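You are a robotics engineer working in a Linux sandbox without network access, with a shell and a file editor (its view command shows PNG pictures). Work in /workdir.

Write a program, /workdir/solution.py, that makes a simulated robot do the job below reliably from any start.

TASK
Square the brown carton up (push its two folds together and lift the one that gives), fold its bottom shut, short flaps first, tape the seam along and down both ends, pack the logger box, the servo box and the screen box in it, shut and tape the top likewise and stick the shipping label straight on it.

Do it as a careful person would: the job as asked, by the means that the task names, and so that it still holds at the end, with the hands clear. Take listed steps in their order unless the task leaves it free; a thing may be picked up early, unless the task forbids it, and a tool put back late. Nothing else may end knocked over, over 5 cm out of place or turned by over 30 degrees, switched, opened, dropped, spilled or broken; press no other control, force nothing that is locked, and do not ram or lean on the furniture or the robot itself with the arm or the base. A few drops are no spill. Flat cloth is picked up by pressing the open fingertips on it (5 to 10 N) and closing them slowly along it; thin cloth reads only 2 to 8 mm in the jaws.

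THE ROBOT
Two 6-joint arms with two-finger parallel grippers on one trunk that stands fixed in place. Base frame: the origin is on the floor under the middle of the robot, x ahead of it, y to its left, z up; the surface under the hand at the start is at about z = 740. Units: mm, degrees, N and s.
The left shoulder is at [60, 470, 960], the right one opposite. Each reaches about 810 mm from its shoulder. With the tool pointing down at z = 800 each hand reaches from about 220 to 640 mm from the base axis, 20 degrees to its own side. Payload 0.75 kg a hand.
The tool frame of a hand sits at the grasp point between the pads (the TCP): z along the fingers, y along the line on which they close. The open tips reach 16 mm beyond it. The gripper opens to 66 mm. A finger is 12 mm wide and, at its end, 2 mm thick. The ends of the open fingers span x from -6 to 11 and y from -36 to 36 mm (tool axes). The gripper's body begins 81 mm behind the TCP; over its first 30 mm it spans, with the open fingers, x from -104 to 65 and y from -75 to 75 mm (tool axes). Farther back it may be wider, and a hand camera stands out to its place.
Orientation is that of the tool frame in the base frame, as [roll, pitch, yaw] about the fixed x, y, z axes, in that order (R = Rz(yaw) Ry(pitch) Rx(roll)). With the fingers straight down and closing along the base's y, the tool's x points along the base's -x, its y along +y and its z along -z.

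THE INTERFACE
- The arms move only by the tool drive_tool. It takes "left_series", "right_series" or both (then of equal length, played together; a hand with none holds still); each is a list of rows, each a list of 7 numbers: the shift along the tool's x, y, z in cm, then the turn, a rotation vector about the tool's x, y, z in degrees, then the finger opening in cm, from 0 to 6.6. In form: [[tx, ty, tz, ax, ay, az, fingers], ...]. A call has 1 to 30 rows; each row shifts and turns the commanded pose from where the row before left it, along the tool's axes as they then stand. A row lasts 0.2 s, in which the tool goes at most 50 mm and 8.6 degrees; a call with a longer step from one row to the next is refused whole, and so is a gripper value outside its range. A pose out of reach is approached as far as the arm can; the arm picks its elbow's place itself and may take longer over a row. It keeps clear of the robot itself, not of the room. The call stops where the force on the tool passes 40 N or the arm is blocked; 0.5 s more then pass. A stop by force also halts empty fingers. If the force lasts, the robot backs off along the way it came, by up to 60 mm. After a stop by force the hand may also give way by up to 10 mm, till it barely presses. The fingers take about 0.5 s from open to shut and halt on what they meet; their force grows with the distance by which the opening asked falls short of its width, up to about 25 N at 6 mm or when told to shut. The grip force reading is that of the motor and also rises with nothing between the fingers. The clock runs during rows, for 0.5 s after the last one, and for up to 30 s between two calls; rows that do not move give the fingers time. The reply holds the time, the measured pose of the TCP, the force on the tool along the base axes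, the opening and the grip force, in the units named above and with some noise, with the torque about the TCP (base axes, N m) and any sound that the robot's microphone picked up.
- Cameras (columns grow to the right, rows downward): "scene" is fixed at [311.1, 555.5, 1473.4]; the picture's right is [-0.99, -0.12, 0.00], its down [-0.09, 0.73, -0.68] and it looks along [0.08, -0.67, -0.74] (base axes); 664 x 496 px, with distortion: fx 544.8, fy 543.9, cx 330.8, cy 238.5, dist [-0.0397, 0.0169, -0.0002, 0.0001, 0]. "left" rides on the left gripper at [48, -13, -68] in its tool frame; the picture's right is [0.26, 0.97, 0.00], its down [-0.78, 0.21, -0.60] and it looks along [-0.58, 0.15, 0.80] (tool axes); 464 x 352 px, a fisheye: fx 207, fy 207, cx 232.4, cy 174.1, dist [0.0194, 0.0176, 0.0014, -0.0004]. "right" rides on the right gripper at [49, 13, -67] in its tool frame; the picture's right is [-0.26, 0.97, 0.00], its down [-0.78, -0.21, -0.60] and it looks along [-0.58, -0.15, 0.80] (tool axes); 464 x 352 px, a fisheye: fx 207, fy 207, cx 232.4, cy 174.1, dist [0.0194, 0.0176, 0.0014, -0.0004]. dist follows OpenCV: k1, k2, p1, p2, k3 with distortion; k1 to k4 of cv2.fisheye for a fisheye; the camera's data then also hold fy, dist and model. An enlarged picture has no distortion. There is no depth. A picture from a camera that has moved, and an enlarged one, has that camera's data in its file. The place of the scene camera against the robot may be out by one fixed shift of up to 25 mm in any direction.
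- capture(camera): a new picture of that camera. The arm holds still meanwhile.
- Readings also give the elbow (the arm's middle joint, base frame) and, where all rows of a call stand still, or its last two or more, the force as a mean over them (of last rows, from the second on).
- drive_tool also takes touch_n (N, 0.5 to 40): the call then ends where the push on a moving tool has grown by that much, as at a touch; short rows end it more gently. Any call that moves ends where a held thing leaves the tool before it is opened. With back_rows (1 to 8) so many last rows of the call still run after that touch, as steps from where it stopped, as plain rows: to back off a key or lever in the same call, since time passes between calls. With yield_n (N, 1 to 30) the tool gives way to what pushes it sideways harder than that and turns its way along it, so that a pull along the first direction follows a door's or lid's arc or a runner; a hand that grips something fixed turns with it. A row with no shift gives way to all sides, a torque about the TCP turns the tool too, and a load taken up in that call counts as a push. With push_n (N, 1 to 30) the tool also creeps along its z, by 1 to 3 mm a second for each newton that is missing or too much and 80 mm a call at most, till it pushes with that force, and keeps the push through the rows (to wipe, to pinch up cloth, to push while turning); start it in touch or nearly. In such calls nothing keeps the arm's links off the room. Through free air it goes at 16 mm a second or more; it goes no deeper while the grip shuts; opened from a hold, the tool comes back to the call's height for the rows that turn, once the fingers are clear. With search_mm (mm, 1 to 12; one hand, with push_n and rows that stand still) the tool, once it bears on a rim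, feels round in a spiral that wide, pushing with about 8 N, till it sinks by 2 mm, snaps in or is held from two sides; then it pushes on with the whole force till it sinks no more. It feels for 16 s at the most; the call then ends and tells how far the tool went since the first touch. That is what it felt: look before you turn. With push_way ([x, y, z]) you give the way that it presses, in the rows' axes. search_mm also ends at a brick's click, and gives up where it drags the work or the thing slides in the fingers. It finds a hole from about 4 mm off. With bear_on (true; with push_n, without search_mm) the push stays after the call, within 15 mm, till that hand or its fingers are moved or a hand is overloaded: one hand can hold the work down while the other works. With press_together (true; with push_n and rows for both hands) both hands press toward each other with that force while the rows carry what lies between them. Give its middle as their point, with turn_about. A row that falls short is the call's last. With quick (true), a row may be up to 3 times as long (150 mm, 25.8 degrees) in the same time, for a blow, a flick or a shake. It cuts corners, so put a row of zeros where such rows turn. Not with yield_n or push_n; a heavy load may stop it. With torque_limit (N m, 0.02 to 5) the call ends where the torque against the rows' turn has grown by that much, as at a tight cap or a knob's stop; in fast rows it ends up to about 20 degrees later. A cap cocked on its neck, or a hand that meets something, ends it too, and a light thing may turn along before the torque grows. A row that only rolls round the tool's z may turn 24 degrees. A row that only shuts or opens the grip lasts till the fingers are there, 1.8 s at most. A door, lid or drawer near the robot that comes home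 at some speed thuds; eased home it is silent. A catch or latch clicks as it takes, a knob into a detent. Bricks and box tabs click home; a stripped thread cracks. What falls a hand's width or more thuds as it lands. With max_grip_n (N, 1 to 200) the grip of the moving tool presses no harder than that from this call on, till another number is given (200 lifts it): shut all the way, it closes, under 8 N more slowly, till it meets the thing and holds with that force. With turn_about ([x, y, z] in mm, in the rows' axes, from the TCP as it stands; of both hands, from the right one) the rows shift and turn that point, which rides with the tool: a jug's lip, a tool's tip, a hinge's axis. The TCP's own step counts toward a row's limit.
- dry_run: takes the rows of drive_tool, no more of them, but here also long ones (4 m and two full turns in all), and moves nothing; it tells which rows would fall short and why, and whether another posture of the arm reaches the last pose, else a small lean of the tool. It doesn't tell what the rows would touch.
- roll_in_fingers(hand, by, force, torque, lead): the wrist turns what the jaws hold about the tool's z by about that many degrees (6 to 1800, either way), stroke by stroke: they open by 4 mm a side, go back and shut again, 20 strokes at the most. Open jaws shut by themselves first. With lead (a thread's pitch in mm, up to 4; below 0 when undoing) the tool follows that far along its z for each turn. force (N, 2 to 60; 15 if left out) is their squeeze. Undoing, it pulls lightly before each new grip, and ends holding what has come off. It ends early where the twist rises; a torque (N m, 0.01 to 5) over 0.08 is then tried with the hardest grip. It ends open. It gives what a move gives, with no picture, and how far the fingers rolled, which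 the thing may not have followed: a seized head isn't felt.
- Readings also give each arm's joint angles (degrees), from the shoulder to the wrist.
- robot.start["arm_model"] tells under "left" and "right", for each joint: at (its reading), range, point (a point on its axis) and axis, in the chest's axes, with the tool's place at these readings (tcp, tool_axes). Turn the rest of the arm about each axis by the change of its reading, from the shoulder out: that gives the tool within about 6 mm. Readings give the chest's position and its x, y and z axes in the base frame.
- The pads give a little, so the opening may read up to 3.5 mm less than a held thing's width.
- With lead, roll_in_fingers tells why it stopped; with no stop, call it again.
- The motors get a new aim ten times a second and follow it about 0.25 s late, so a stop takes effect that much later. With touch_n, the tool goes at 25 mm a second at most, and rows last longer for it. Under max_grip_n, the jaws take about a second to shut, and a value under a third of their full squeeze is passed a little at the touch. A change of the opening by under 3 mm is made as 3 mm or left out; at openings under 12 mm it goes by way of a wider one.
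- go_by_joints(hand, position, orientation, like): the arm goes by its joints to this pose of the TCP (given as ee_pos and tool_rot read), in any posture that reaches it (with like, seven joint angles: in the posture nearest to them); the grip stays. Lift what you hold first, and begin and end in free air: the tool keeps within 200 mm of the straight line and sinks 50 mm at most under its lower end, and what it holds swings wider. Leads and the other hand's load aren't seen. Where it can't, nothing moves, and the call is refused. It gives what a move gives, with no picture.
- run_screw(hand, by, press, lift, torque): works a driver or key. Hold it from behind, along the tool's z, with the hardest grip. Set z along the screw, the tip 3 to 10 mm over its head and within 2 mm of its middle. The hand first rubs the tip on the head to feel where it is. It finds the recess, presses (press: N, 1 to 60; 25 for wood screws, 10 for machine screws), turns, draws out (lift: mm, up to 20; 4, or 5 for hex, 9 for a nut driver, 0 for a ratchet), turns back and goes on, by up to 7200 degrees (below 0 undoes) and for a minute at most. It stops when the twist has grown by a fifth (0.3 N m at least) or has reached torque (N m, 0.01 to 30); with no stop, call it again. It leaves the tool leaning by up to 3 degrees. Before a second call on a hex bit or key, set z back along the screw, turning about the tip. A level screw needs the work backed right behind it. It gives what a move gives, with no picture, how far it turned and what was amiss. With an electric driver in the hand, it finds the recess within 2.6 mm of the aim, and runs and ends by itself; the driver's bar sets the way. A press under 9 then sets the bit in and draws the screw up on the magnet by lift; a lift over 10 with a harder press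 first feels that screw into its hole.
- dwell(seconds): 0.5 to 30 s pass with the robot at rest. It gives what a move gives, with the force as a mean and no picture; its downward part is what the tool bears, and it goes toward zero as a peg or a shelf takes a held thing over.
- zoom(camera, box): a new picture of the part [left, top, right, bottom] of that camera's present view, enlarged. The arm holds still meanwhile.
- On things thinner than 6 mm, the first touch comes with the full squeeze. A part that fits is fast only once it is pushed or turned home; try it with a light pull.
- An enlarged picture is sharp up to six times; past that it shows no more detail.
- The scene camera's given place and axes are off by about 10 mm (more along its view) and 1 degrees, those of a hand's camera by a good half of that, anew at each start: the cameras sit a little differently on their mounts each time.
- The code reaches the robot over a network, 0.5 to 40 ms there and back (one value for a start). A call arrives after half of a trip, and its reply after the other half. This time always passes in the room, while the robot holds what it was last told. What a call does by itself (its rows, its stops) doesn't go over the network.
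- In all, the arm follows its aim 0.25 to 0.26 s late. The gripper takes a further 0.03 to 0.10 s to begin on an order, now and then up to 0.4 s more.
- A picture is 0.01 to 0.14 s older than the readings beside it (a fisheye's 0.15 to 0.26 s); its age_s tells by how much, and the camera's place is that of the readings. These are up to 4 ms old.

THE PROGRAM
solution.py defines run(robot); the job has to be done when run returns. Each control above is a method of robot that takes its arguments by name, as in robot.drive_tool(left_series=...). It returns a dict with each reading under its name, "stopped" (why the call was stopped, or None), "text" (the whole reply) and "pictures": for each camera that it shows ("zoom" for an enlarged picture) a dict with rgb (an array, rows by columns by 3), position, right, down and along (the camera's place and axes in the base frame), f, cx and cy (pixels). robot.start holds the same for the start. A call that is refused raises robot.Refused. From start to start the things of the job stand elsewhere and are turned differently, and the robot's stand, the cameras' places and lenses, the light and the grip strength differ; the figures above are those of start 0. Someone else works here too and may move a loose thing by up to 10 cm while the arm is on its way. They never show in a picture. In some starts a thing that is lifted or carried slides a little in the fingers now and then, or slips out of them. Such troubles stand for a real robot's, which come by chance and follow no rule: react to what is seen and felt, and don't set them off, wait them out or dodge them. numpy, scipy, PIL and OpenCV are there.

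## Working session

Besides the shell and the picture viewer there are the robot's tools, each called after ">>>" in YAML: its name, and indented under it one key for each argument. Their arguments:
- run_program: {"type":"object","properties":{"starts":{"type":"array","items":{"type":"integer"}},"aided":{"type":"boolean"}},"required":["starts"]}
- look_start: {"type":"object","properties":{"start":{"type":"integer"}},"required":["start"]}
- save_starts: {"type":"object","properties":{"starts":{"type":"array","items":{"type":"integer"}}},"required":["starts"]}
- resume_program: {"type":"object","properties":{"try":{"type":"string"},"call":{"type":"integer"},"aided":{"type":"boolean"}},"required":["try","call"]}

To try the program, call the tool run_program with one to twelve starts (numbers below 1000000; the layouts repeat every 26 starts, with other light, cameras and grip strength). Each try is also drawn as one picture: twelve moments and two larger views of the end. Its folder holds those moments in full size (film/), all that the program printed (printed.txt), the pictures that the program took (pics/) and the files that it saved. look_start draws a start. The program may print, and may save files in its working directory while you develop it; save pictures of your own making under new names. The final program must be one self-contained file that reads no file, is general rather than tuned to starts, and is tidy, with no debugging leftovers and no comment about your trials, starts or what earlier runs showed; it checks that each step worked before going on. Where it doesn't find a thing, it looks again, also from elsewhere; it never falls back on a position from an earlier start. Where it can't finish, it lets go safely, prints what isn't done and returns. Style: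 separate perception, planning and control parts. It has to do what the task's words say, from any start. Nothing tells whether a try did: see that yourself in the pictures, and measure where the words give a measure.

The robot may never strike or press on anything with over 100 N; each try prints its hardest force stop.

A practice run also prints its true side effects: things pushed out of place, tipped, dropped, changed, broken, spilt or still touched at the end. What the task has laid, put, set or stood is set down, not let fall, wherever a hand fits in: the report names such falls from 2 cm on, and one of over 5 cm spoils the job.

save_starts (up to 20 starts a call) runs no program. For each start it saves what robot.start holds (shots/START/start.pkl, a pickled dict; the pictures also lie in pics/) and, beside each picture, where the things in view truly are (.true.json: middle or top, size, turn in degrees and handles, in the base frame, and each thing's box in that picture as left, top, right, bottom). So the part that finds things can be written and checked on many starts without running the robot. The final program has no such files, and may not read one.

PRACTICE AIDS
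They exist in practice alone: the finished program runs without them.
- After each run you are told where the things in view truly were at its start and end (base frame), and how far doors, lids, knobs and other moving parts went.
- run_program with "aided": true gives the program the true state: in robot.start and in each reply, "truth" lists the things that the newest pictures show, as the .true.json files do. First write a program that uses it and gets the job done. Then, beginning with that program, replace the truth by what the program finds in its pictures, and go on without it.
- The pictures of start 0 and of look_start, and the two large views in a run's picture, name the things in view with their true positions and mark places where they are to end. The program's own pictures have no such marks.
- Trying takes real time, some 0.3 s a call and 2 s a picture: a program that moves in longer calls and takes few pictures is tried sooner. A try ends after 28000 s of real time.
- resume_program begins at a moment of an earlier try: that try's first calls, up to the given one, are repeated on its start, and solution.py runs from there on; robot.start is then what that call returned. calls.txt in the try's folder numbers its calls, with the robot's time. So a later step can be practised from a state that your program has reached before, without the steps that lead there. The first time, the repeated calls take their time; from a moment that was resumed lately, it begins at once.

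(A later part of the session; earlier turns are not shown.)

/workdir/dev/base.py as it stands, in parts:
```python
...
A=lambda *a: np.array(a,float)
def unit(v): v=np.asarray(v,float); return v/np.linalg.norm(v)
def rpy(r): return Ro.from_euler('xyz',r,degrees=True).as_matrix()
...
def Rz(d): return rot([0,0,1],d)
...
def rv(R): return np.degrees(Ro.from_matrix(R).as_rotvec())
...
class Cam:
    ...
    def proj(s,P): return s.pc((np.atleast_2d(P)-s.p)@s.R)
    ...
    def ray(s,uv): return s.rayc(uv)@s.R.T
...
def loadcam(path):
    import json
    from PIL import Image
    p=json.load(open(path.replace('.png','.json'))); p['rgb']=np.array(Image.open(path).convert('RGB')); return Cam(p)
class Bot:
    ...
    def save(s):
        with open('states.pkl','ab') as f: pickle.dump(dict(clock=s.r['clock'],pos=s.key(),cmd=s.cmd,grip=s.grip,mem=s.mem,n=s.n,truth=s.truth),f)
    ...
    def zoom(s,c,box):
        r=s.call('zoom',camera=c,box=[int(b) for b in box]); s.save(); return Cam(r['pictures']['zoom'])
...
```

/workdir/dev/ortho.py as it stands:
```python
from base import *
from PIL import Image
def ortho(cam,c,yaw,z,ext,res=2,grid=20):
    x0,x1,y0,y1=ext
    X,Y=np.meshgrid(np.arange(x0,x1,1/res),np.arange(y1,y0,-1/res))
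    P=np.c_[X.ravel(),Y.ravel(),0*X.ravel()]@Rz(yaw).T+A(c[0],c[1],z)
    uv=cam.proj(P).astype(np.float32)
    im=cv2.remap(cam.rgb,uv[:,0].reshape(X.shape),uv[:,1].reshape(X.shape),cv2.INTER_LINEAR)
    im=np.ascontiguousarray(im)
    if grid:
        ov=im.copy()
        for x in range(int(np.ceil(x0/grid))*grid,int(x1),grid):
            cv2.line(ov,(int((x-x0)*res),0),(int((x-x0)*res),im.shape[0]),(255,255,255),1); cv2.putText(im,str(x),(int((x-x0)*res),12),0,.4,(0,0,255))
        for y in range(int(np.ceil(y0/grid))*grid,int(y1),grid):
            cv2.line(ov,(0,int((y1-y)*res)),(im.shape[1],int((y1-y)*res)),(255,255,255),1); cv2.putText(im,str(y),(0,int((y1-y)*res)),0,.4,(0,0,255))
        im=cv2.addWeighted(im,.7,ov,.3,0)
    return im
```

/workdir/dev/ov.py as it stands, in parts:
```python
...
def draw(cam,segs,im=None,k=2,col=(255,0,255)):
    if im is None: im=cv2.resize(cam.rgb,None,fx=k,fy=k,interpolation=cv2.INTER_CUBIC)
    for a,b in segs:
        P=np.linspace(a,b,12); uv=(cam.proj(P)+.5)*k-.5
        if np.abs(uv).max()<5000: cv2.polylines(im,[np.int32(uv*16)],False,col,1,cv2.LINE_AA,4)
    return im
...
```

View /workdir/tmp/m.png

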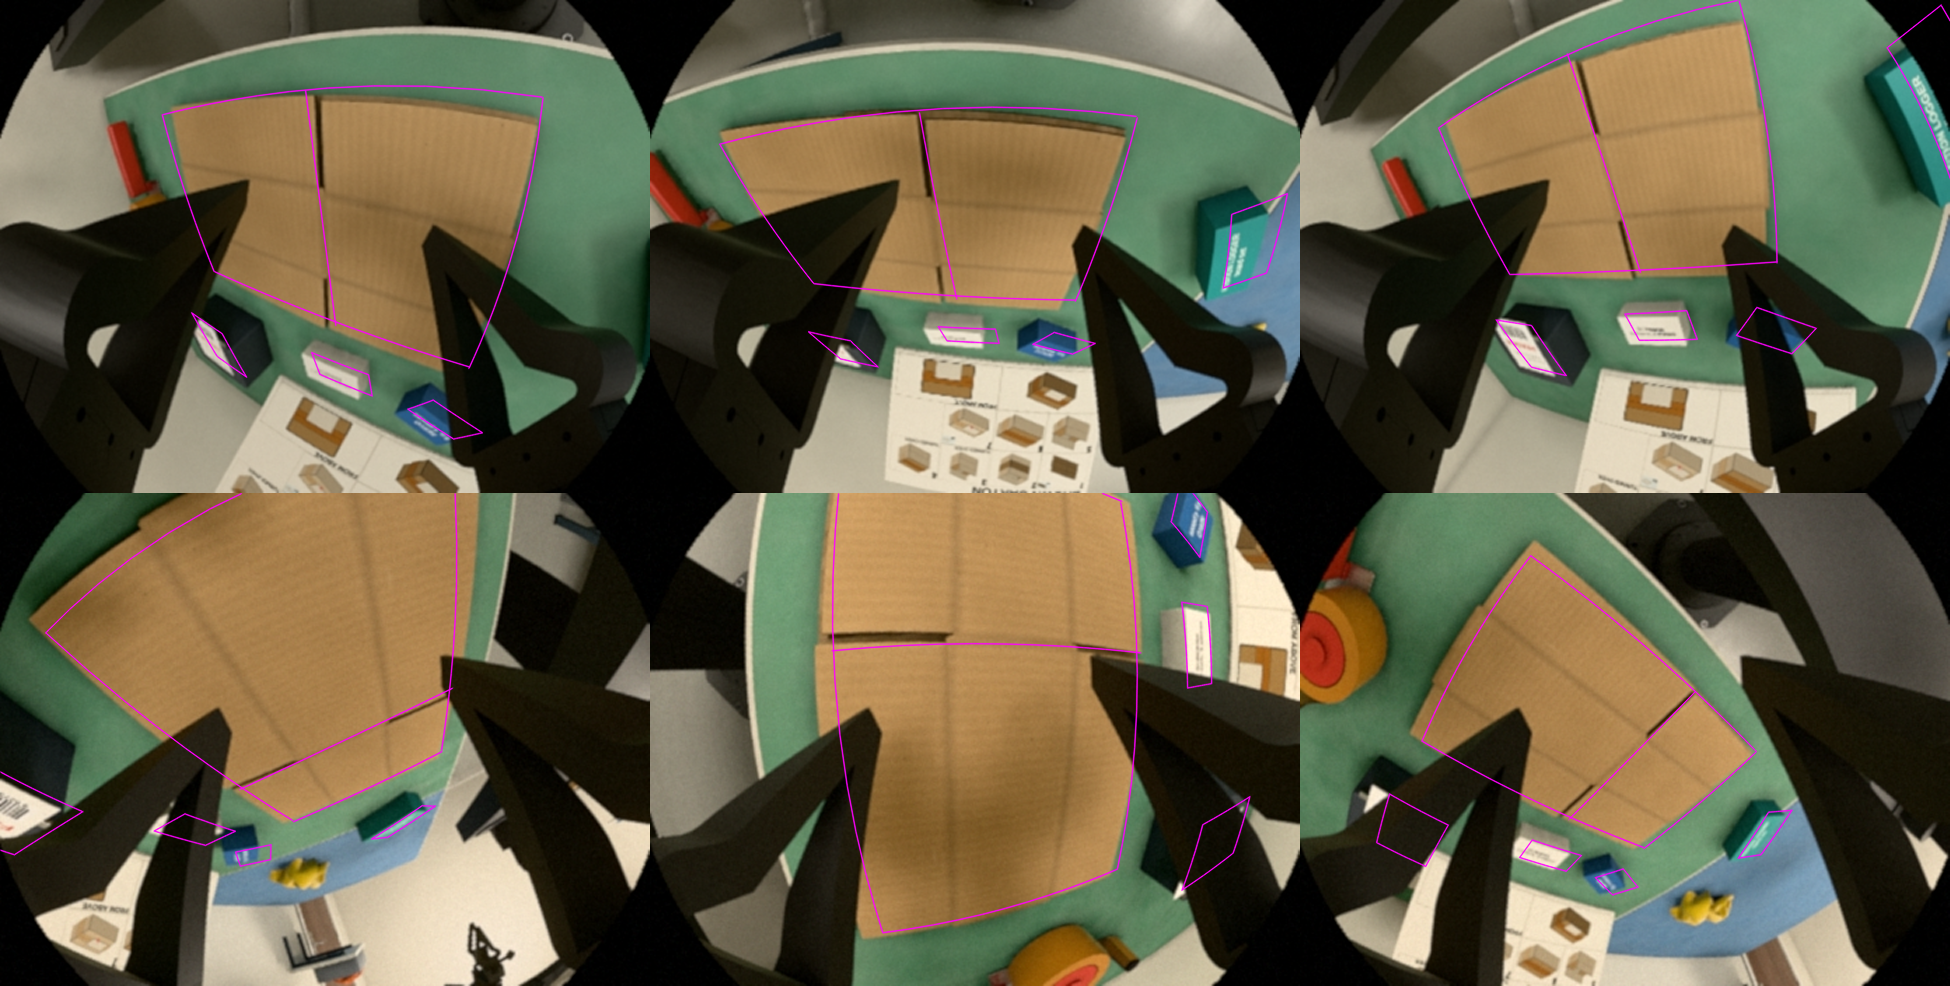

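```bash
cd /workdir/dev; python3 - <<'E'
from ortho import *
import glob
f=sorted(glob.glob('../runs/007_start2/pics/*zoom.png'))[0]
cam=loadcam(f); print(cam.p)
im=ortho(cam,(377,-108),-84,748,(-150,300,-160,160),res=3.5,grid=50)
Image.fromarray(im).save('../tmp/m.png')
D=pickle.load(open('../runs/007_start15/calib.pkl','rb'))
for k,t in D['truth'].items():
    if 'pivot' in t: print(k,t['centre'],t['pivot'],t.get('handles'),t['axis'])
print(D['truth'].get('carton leaflet'))
E
```

```text
[  31.4  239.2 1585.9]
brown carton back wall [415.0, -205.0, 751.0] [415.0, -315.0, 749.0] None [-1.0, 0.0, 0.0]
brown carton back top flap [499.0, -205.0, 751.0] [461.0, -205.0, 751.0] [[529.0, -205.0, 751.0]] [0.0, 1.0, 0.0]
brown carton back bottom flap [331.0, -205.0, 751.0] [369.0, -205.0, 751.0] [[301.0, -241.0, 751.0]] [0.0, -1.0, 0.0]
brown carton left bottom flap [335.0, -20.0, 748.0] [373.0, -20.0, 748.0] [[305.0, -44.0, 749.0]] [0.0, -1.0, 0.03]
brown carton left wall [415.0, -20.0, 748.0] [415.0, -95.0, 749.0] None [-1.0, 0.0, 0.0]
brown carton front top flap [499.0, -55.0, 742.0] [461.0, -55.0, 742.0] [[529.0, -55.0, 742.0]] [0.0, -1.0, 0.0]
brown carton front bottom flap [331.0, -55.0, 742.0] [369.0, -55.0, 742.0] [[301.0, -19.0, 742.0]] [0.0, 1.0, 0.0]
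brown carton left top flap [495.0, -20.0, 748.0] [457.0, -20.0, 748.0] [[525.0, -20.0, 748.0]] [0.0, 1.0, -0.03]
brown carton right wall [415.0, -240.0, 744.0] [415.0, -165.0, 743.0] None [-1.0, 0.0, 0.0]
brown carton right top flap [495.0, -240.0, 744.0] [457.0, -240.0, 744.0] [[525.0, -240.0, 744.0]] [0.0, -1.0, 0.03]
brown carton right bottom flap [335.0, -240.0, 744.0] [373.0, -240.0, 744.0] [[305.0, -216.0, 744.0]] [0.0, 1.0, -0.03]
None
```

View /workdir/tmp/m.png

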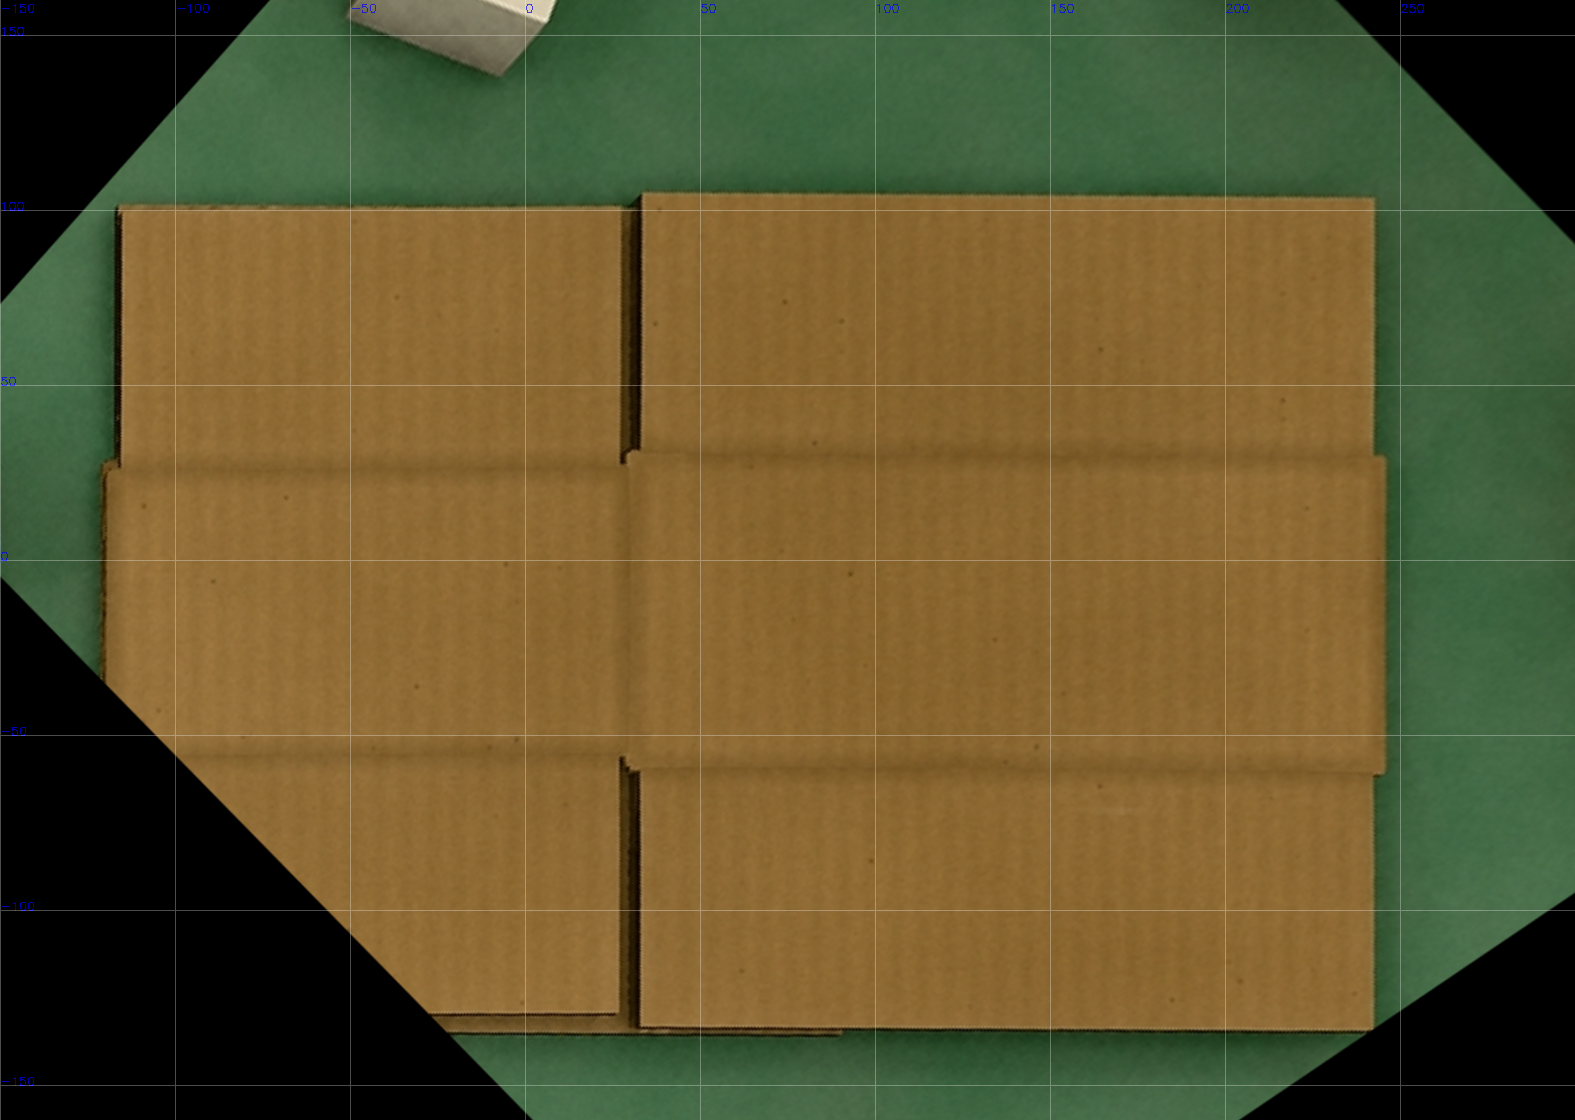

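```bash
cd /workdir/dev; cat > fit.py <<'E'
from ortho import *
from scipy.optimize import least_squares
from scipy.ndimage import map_coordinates
TH=3.5
def carton_boxes(c,R,ang=2.,fl=None):
    """c,R: front wall frame (x=u toward right, y=v toward top, z=inward). returns cuboids"""
    fl=fl if fl is not None else np.zeros(8)
    a=np.radians(ang); d=A(np.cos(a),0,np.sin(a)); e=TH/2
    H=[A(-110,0,e),A(110,0,e),A(110,0,e)+150*d,A(-110,0,e)+150*d]
    out=[]
    for i in range(4):
        p,q=H[i],H[(i+1)%4]; x=unit(q-p); y=A(0,1,0); n=np.cross(x,y) # inward
        L=np.linalg.norm(q-p)/2; hv=45.5 if i%2==0 else 41.7; m=(p+q)/2-n*e
        out.append((c+R@m,R@np.c_[x,y,n],A(L,hv,e),'tan'))
        for k,s in enumerate((-1,1)):
            t=np.radians(fl[i+4*k]); w=s*y*np.cos(t)+n*np.sin(t)
            out.append((c+R@(m+s*y*hv+w*37.5),R@np.c_[x,w,np.cross(x,w)],A(L-3.5,37.5,e),'tan'))
    return out
def hits(o,d,B,tmax=None):
    """first-hit distance of rays per cuboid"""
    T=np.full((len(B),len(d)),np.inf)
    for k,(c,R,h,_) in enumerate(B):
        oo=(o-c)@R; dd=d@R; dd=np.where(np.abs(dd)<1e-9,1e-9,dd)
        t1=(-h-oo)/dd; t2=(h-oo)/dd
        lo=np.minimum(t1,t2).max(1); hi=np.maximum(t1,t2).min(1)
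        T[k]=np.where((lo<hi)&(lo>0),lo,np.inf)
    return T
def classes(rgb):
    hsv=cv2.cvtColor(cv2.GaussianBlur(rgb,(0,0),.7).astype(np.float32)/255,cv2.COLOR_RGB2HSV); h,s,v=hsv[...,0],hsv[...,1],hsv[...,2]
    return dict(tan=(h>20)&(h<50)&(s>.35)&(v>.22),green=(h>95)&(h<165)&(s>.2)&(v>.13),teal=(h>165)&(h<195)&(s>.55)&(v>.12),blue=(h>198)&(h<230)&(s>.62)&(v>.1),white=(s<.25)&(v>.4)&((h<80)|(h>300)))
def samples(cam,B,step=12):
    P=[];D=[];K=[];L=[]
    for k,(c,R,h,_) in enumerate(B):
        o=(cam.p-c)@R
        for ax in range(3):
            if h[ax]<5: continue
            i,j=(ax+1)%3,(ax+2)%3
            for si in(-1,1):
                for sj in(-1,1):
                    if (si*o[i]>h[i])==(sj*o[j]>h[j]): continue
                    n=max(2,int(2*h[ax]/step)); l=np.zeros((n,3)); l[:,ax]=np.linspace(-1,1,n+2)[1:-1]*h[ax]; l[:,i]=si*h[i]; l[:,j]=sj*h[j]
                    L.append(l); P.append(c+l@R.T); D.append(np.tile(R[:,ax],(n,1))); K+=[k]*n
    P,D,K,L=np.vstack(P),np.vstack(D),np.array(K),np.vstack(L)
    uv=cam.proj(P); t=cam.proj(P+D)-uv; t/=np.linalg.norm(t,axis=1)[:,None]+1e-9; n=np.c_[-t[:,1],t[:,0]]
    H,W=cam.rgb.shape[:2]; ok=(uv>3).all(1)&(uv[:,0]<W-4)&(uv[:,1]<H-4)&((P-cam.p)@cam.R[:,2]>0)
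    P,K,L,uv,n=P[ok],K[ok],L[ok],uv[ok],n[ok]
    Ta=hits(cam.p,cam.ray(uv+n*.15),B); Tb=hits(cam.p,cam.ray(uv-n*.15),B)
    ia,ib=np.isfinite(Ta).any(0),np.isfinite(Tb).any(0)
    ok=ia!=ib; n[ia]*=-1
    return P[ok],K[ok],L[ok],uv[ok],n[ok]
def match(cam,cls,B,K,uv,n,rng):
    s=np.arange(-rng-3,rng+3.01,.5); X=uv[:,None,:]+n[:,None,:]*s[None,:,None]; co=[X[...,1],X[...,0]]
    img=cam.rgb.astype(np.float32)
    prof=np.stack([map_coordinates(img[...,c],co,order=1,mode='nearest') for c in range(3)],-1)
    names=np.array([B[k][3] for k in K]); ins=np.zeros(X.shape[:2])
    for nm in set(names): ins[names==nm]=map_coordinates(cls[nm].astype(np.float32),co,order=1)[names==nm]
    out=map_coordinates(cls['green'].astype(np.float32),co,order=1)
    W=dict(tan=A(1,-1,0),teal=A(-.5,-.5,1),blue=A(0,-1,1),white=A(1,-.5,0))
    f=(prof*np.array([W[x] for x in names])[:,None,:]).sum(-1)
    g=(f[:,4:-8]+f[:,5:-7]-f[:,7:-5]-f[:,8:-4])*ins[:,:-12]*out[:,12:]
    j=g.argmax(1); i=np.arange(len(j)); best=g[i,j]; jj=np.clip(j,1,g.shape[1]-2)
    a,b,c=g[i,jj-1],g[i,jj],g[i,jj+1]; d=np.clip(.5*(a-c)/(a-2*b+c-1e-6),-1,1)
    off=s[6:-6][jj]+d*.5
    return uv+n*off[:,None],best>20
def fitcam(cam,B):
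    cls=classes(cam.rgb)
    for rng in (20,14,8,5,3,3):
        P,K,L,uv,n=samples(cam,B); q,ok=match(cam,cls,B,K,uv,n,rng); P,q,n=P[ok],q[ok],n[ok]
        p0,R0=cam.p.copy(),cam.R.copy()
        def res(x):
            cam.p=p0+x[:3]; cam.R=Ro.from_rotvec(np.radians(x[3:])).as_matrix()@R0
            return np.r_[((cam.proj(P)-q)*n).sum(1),x[:3]*.02,x[3:]*.05]
        r=least_squares(res,np.zeros(6),loss='soft_l1' if rng>8 else 'cauchy',f_scale=max(.4,rng/8)); e=res(r.x)[:-6]
    cov=np.linalg.inv(r.jac.T@r.jac)*.3**2
    return len(e),np.median(np.abs(e)),np.sqrt(np.diag(cov)),(P,q,n)
def world(T):
    c=A(*T['brown carton']['centre']); c[2]=741.75
    a=A(*T['brown carton back wall']['pivot'])-A(*T['brown carton left wall']['centre'])
    B=carton_boxes(c,Rz(np.degrees(np.arctan2(a[1],a[0]))))
    for n,k in(('logger box','teal'),('servo box','blue'),('screen box','white')):
        B.append((A(*T[n]['centre']),Rz(T[n]['yaw']),A(*T[n]['size'])/2,k))
    return B
E
cat > c1.py <<'E'
from fit import *
import sys
for st in (0,2,15):
    D=pickle.load(open(f'../runs/007_start{st}/calib.pkl','rb')); B=world(D['truth']); out=[]
    for i,d in enumerate(D['data']):
        cam=Cam(d['pic']); p0,R0=cam.p.copy(),cam.R.copy(); h=d['h']
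        n,e,sd,obs=fitcam(cam,B)
        Rt=rpy(d['r'][h+'_tool_rot']); pt=A(*d['r'][h+'_ee_pos'])
        dR=cam.R@R0.T; tcp=cam.p+dR@(pt-p0)
        out.append(dict(h=h,q=d['r'][h+'_joint angles'],Rt=Rt,pt=pt,p0=p0,R0=R0,p=cam.p,R=cam.R,n=n,e=e,sd=sd,obs=obs,pic={k:v for k,v in d['pic'].items() if k!='rgb'}))
        if st==15 and i%22<12: print(h[0],A(*d['r'][h+'_joint angles']).astype(int)[[0,1,3,4,5,6]],n,round(e,2),'tool: dTCP',Rt.T@(tcp-pt),'dR',Rt.T@rv(dR),' base:',tcp-pt,rv(dR),'sd',sd[[0,3]])
    pickle.dump(out,open(f'../tmp/cal{st}.pkl','wb'))
E
time python3 c1.py
```

```text
l [53 30 89 34 40  8] 110 0.17 tool: dTCP [ 1.4 -5.2 -4.4] dR [ 1.   0.9 -4.2]  base: [-2.9 -1.2  6.2] [-0.3  3.3  2.9] sd [0.4 0.1]
l [69 37 69 -9 62 55] 118 0.15 tool: dTCP [ 2.  -0.9 -3.4] dR [-0.   1.6 -4.1]  base: [-2.8  0.1  2.9] [-0.3  2.   3.9] sd [0.2 0.1]
l [48 40 55 18 76 12] 112 0.25 tool: dTCP [ 4.8 -3.5 -4. ] dR [ 1.1  0.8 -3.5]  base: [-5.3  1.1  4.6] [-0.   2.3  3. ] sd [0.7 0.1]
l [63 54 45 21 64 73] 94 0.15 tool: dTCP [ 1.4 -5.  -7.6] dR [-0.4  1.8 -3.8]  base: [ 1.6 -1.6  8.9] [0.5 3.2 2.7] sd [0.3 0.1]
l [ 51  53  53  23  52 -56] 67 0.14 tool: dTCP [ 3.9 -6.9 -4.5] dR [ 0.7 -0.9 -4. ]  base: [-6.4  6.2  1.9] [-0.7  2.6  3.1] sd [0.3 0.1]
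l [ 58  38  74  -6  49 -31] 115 0.22 tool: dTCP [ 6.4 -6.  -1.5] dR [ 0.8 -0.1 -4.4]  base: [-5.6  6.8 -1.3] [-1.   1.8  3.9] sd [0.4 0.1]
l [56 31 72 11 76 23] 153 0.15 tool: dTCP [ 5.6 -3.4  2.7] dR [ 0.4  0.2 -3.4]  base: [-6.9 -0.2 -1.6] [0.3 0.8 3.3] sd [0.8 0.1]
l [54 39 78 21 47 36] 119 0.14 tool: dTCP [ 1.8 -3.9 -4.4] dR [ 0.6  1.3 -4. ]  base: [-1.9 -1.7  5.6] [-0.3  2.8  3.2] sd [0.2 0.1]
l [ 48  30  93  32  27 -67] 110 0.15 tool: dTCP [ 4.5 -6.8 -2.7] dR [ 0.3 -0.7 -4.3]  base: [-6.9  4.9 -1.5] [-1.4  2.6  3.2] sd [0.4 0. ]
l [60 39 62 11 61 74] 111 0.11 tool: dTCP [-0.6 -2.9 -5.5] dR [-0.5  1.8 -3.9]  base: [ 1.5 -0.6  6. ] [-0.1  3.   3.1] sd [0.4 0.1]
l [65 56 32  6 76 75] 115 0.14 tool: dTCP [-0.1 -2.1 -6.3] dR [-0.4  1.7 -3.7]  base: [ 0.5 -0.2  6.6] [0.1 2.7 3. ] sd [0.4 0.1]
l [ 68  32  87 -21  42  29] 100 0.11 tool: dTCP [ 5.  -0.3 -1.2] dR [ 0.2  1.  -4.5]  base: [-3.3  3.8 -0.9] [-0.9  1.8  4.1] sd [0.2 0.1]
r [ 18  25  99  27  63 -80] 83 0.17 tool: dTCP [-5.8 -4.2 13.3] dR [-0.  -0.3 -3. ]  base: [  2.   10.1 -11.2] [ 1.  -1.1  2.7] sd [0.5 0. ]
r [ 47  14 119  15  16 106] 84 0.21 tool: dTCP [-8.3 -3.3 12.4] dR [-1.1 -0.5 -3.5]  base: [  3.3  -2.9 -14.7] [-1.1 -2.5  2.5] sd [0.4 0.1]
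r [ 38   3 105   9  76 -21] 133 0.24 tool: dTCP [-7.2 -5.9 14.2] dR [ 0.  -1.  -3.2]  base: [  6.5   3.8 -15.3] [ 1.3 -0.8  3. ] sd [0.6 0.1]
r [ 42   2 127  24  36  -9] 108 0.18 tool: dTCP [-7.4 -4.9 11.8] dR [-0.2 -0.8 -3.2]  base: [  9.1   4.2 -10.8] [ 0.6 -1.6  2.8] sd [0.2 0.1]
r [ 26   2 115  33  63  40] 81 0.12 tool: dTCP [-10.6  -2.9  12.9] dR [-0.5 -0.7 -3. ]  base: [  5.1  -0.7 -16.1] [ 0.6 -2.1  2.2] sd [0.7 0.1]
r [ 49  -9 125 -11  58 -29] 119 0.15 tool: dTCP [-8.1 -5.4 12.8] dR [-0.  -0.7 -3.2]  base: [  8.4   7.2 -11.7] [0.1 0.1 3.2] sd [0.5 0.1]
r [ 36  22 105  47  32 121] 82 0.28 tool: dTCP [-7.6 -1.7 12.2] dR [-0.9 -0.5 -3.3]  base: [ -3.8   2.7 -13.8] [-1.2 -2.3  2.3] sd [0.5 0.1]
r [ 54 -14 126  -8  51 -35] 100 0.19 tool: dTCP [-4.2 -4.2 13.8] dR [ 0.1 -1.1 -3.3]  base: [  7.2   6.7 -11.3] [ 0.2 -0.6  3.4] sd [0.5 0.1]
r [ 34  11  94 -12  71 -49] 141 0.22 tool: dTCP [-7.7 -1.8 14.3] dR [ 0.5 -0.8 -2.9]  base: [  4.5   5.5 -14.7] [ 0.3 -0.2  3. ] sd [0.9 0.1]
r [ 31  44  43  24 107  95] 93 0.21 tool: dTCP [-6.7 -4.3 15.2] dR [-1.6 -1.3 -3. ]  base: [ -7.4  -4.8 -14.8] [ 0.9 -2.6  2.3] sd [1.1 0.1]
r [ 19  19  96  29  78 -29] 119 0.17 tool: dTCP [-5.8 -4.2 14.6] dR [ 0.4 -1.1 -3.2]  base: [  1.7   6.6 -14.8] [ 1.4 -2.2  2.2] sd [0.7 0.1]
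r [ 39  56  36  15 108  98] 54 0.17 tool: dTCP [-8.  -0.7 13.5] dR [-0.7 -0.9 -2.6]  base: [ -2.5  -7.5 -13.6] [ 0.8 -1.   2.6] sd [0.8 0.1]
real	0m10.038s
user	0m9.947s
sys	0m0.288s
```

```bash
cd /workdir/dev; cat > c2.py <<'E'
from fit import *
def chain(h,q):
    s=1 if h=='left' else -1; q=np.array(q,float)
    if len(q)==7: q=q[[0,1,3,4,5,6]]
    S=A(60,470*s,960); R1=Rz(-s*q[0]); ay=R1[:,1]
    Ru=R1@Ry(q[1]); E=S+Ru@A(60,0,300); Rf=Ru@Ry(q[2]-90); W=E+Rf[:,0]*300
    R4=Rf@Rx(-s*q[3]); R5=R4@Ry(q[4]); T=W+R5[:,0]*199.7
    pts=[S,S,E,W,W,W]; ax=[A(0,0,-s),ay,ay,-s*Rf[:,0],R4[:,1],-s*R5[:,0]]
    masses=[(.8,(S+E)/2,1),(.35,E+Rf[:,0]*100,2),(.45,E+Rf[:,0]*250,3),(.1,W+R5[:,0]*40,4),(.75,W+R5[:,0]*100,5)]
    tau=A(*[sum(ax[j]@np.cross((c-pts[j])/1000,A(0,0,-9.81*m)) for m,c,k in masses if k>=j) for j in range(6)])
    return np.array(pts),np.array(ax),T,tau
if __name__=='__main__':
  for st in (0,2,15):
    O=pickle.load(open(f'../tmp/cal{st}.pkl','rb'))
    for h in('left','right'):
        o=[x for x in O if x['h']==h and x['e']<.3 and x['n']>55]
        for mode in ('mount','offs','flex','play'):
            M=[];Y=[];Wt=[]
            for x in o:
                pts,ax,T,tau=chain(h,x['q']); Rt=x['Rt']; k=np.pi/180
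                J=np.vstack([np.cross(ax,x['p0']-pts).T*k,ax.T])
                C=np.block([[Rt,np.zeros((3,3))],[np.zeros((3,3)),Rt]])
                cols=[C]
                if mode!='mount': cols.append(J[:,:5])
                if mode in('flex','play'): cols.append((J*tau)[:,1:5])
                if mode=='play': cols.append((J*np.tanh(tau/.05))[:,[3]])
                M.append(np.hstack(cols)); Y.append(np.r_[x['p']-x['p0'],rv(x['R']@x['R0'].T)]); Wt.append(A(1,1,1,5,5,5))
            M=np.vstack(M);Y=np.concatenate(Y);Wt=np.concatenate(Wt); n=M.shape[1]
            c=np.linalg.lstsq(np.vstack([M*Wt[:,None],np.eye(n)*.1]),np.r_[Y*Wt,np.zeros(n)],rcond=None)[0]
            r=(M@c-Y).reshape(-1,6)
            with np.printoptions(precision=2): print(st,h[0],len(o),mode,'rms',np.sqrt((r[:,:3]**2).sum(1).mean()).round(1),np.sqrt((r[:,3:]**2).sum(1).mean()).round(2),c[:6].round(1),c[6:11],c[11:])
E
python3 c2.py
```

```text
0 l 20 mount rms 2.9 1.18 [  4.    2.4 -12.6   0.5  -0.7   3.5] [] []
0 l 20 offs rms 2.4 0.37 [  3.8   3.1 -11.3   0.1  -0.4   4.4] [-0.34 -0.56  0.92  1.23 -0.91] []
0 l 20 flex rms 2.4 0.38 [  3.9   3.1 -11.5   0.1  -0.4   4.4] [-0.33 -0.24 -0.26  1.23 -0.92] [-0.04  0.31  0.05 -0.33]
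0 l 20 play rms 2.4 0.38 [  3.9   3.1 -11.5   0.1  -0.4   4.4] [-0.33 -0.24 -0.26  1.23 -0.92] [-0.04  0.31  0.05 -0.33 -0.  ]
0 r 18 mount rms 3.5 0.77 [ -2.2   3.4 -14.3  -0.5   0.2   4.3] [] []
0 r 18 offs rms 2.7 0.39 [ -3.8   3.1 -12.9  -0.4  -0.3   4.3] [-0.1  -0.19  0.09 -0.15  0.94] []
0 r 18 flex rms 2.4 0.4 [ -4.1   3.1 -12.4  -0.5  -0.2   4.3] [-0.11 -0.92  1.53 -0.25  1.02] [ 0.1  -0.42 -0.43  1.12]
0 r 18 play rms 2.4 0.4 [ -4.1   3.1 -12.4  -0.5  -0.2   4.3] [-0.11 -0.92  1.53 -0.25  1.02] [ 0.1  -0.42 -0.4   1.11 -0.01]
2 l 21 mount rms 5.4 1.5 [ 1.5 -3.4  1.1 -1.4 -0.9  2.6] [] []
2 l 21 offs rms 2.6 0.48 [ 0.5 -3.2 -4.  -0.3 -0.3  0.3] [ 0.89  0.61 -0.41 -2.61 -0.32] []
2 l 21 flex rms 2.6 0.47 [ 0.4 -3.2 -4.  -0.3 -0.3  0.3] [ 0.89  0.88 -0.81 -2.59 -0.24] [-0.03  0.1   0.11 -0.44]
2 l 21 play rms 2.6 0.47 [ 0.4 -3.2 -4.  -0.3 -0.3  0.3] [ 0.89  0.9  -0.84 -2.59 -0.24] [-0.03  0.11  0.29 -0.44 -0.04]
2 r 22 mount rms 4.8 1.58 [ 2.2 -5.2  1.3 -1.  -0.3 -0.2] [] []
2 r 22 offs rms 3.2 0.54 [ 1.7 -5.9  2.  -0.4  0.2 -1.5] [-0.74 -0.68  0.94  1.51 -0.87] []
2 r 22 flex rms 3.1 0.56 [ 1.8 -5.9  1.7 -0.4  0.2 -1.5] [-0.73 -0.45 -0.05  1.5  -0.95] [-0.03  0.3  -0.21 -0.28]
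2 r 22 play rms 3.1 0.55 [ 1.8 -5.9  1.7 -0.4  0.2 -1.5] [-0.73 -0.46 -0.01  1.49 -0.94] [-0.03  0.29 -0.83 -0.26  0.14]
15 l 22 mount rms 5.3 1.27 [ 1.9 -6.9 -4.2  0.5  0.6 -3.9] [] []
15 l 22 offs rms 2.4 0.44 [ 0.9 -8.8  3.3 -0.3  0.1 -2.3] [-0.86 -1.09  0.84  1.76  0.86] []
15 l 22 flex rms 2.4 0.43 [ 1.1 -8.9  3.7 -0.3  0.2 -2.3] [-0.88 -0.46 -1.22  1.77  0.67] [-0.08  0.54  0.44  0.95]
15 l 22 play rms 2.4 0.43 [ 1.1 -8.9  3.7 -0.3  0.2 -2.3] [-0.88 -0.45 -1.22  1.77  0.67] [-0.08  0.54  0.5   0.95 -0.01]
15 r 21 mount rms 2.7 0.68 [-5.9 -6.6 13.7 -0.3 -0.7 -3.1] [] []
15 r 21 offs rms 2.5 0.42 [-6.  -6.2 14.3 -0.3 -0.5 -3. ] [-0.03 -0.29  0.28 -0.28 -0.53] []
15 r 21 flex rms 2.5 0.41 [-6.1 -6.1 14.4 -0.4 -0.5 -3. ] [-0.04 -0.26  0.46 -0.29 -0.5 ] [-0.01 -0.05  0.14  0.46]
15 r 21 play rms 2.5 0.41 [-6.1 -6.1 14.4 -0.4 -0.5 -3. ] [-0.04 -0.26  0.46 -0.29 -0.5 ] [-0.01 -0.05  0.19  0.46 -0.01]
```

```bash
cd /workdir/dev; cat > c3.py <<'E'
from ov import *
M={(0,'left'):[3.8,3.1,-11.3,0.1,-0.4,4.4],(0,'right'):[-3.8,3.1,-12.9,-0.4,-0.3,4.3],(15,'left'):[0.9,-8.8,3.3,-0.3,0.1,-2.3],(15,'right'):[-6,-6.2,14.3,-0.3,-0.5,-3],(2,'left'):[0.5,-3.2,-4,-.3,-.3,.3],(2,'right'):[1.7,-5.9,2,-.4,.2,-1.5]}
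ims=[]
for h in('left','right'):
  for st in(0,2,15):
    D=pickle.load(open(f'../runs/007_start{st}/calib.pkl','rb'))['data']; ds=[d for d in D if d['h']==h]; d=ds[0]
    cam=Cam(d['pic']); Rt=rpy(d['r'][h+'_tool_rot']); pt=A(*d['r'][h+'_ee_pos'])
    print(st,h,Rt.T@(cam.p-pt),np.round(Rt.T@cam.R,3).T.ravel().tolist(),cam.f,cam.cx,cam.cy)
    cam.rgb=np.uint8(np.clip((np.mean([x['pic']['rgb'] for x in ds],0)/255)**.6*255*1.3,0,255))
    segs=[(pt+Rt@A(-6,y,16),pt+Rt@A(6,y,16)) for y in(-33,33)]
    im=draw(cam,segs,k=2)
    m=A(*M[st,h]); cam.p=cam.p+Rt@m[:3]; cam.R=Rt@Ro.from_rotvec(np.radians(m[3:])).as_matrix()@Rt.T@cam.R
    im=draw(cam,segs,im,k=2,col=(0,255,255))
    ims.append(im[150:600,130:790])
Image.fromarray(np.vstack([np.hstack(ims[:3]),np.hstack(ims[3:])])).save('../tmp/m.png')
E
python3 c3.py
```

```text
0 left [ 48.3 -11.6 -67.9] [0.257, 0.967, -0.001, -0.775, 0.205, -0.598, -0.577, 0.154, 0.802] 207.0 232.4 174.1
2 left [ 46.5 -12.9 -67.5] [0.256, 0.967, 0.0, -0.777, 0.206, -0.595, -0.575, 0.152, 0.804] 207.0 232.4 174.1
15 left [ 46.  -13.2 -67.4] [0.257, 0.966, -0.0, -0.777, 0.206, -0.595, -0.575, 0.153, 0.803] 207.0 232.4 174.1
0 right [ 49.3  13.8 -67.1] [-0.255, 0.967, 0.002, -0.777, -0.204, -0.596, -0.576, -0.153, 0.803] 207.0 232.4 174.1
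2 right [ 48.1  12.9 -67.6] [-0.257, 0.966, -0.0, -0.776, -0.207, -0.595, -0.575, -0.153, 0.803] 207.0 232.4 174.1
15 right [ 47.8  13.4 -67.5] [-0.257, 0.966, -0.001, -0.776, -0.207, -0.595, -0.575, -0.152, 0.804] 207.0 232.4 174.1
```

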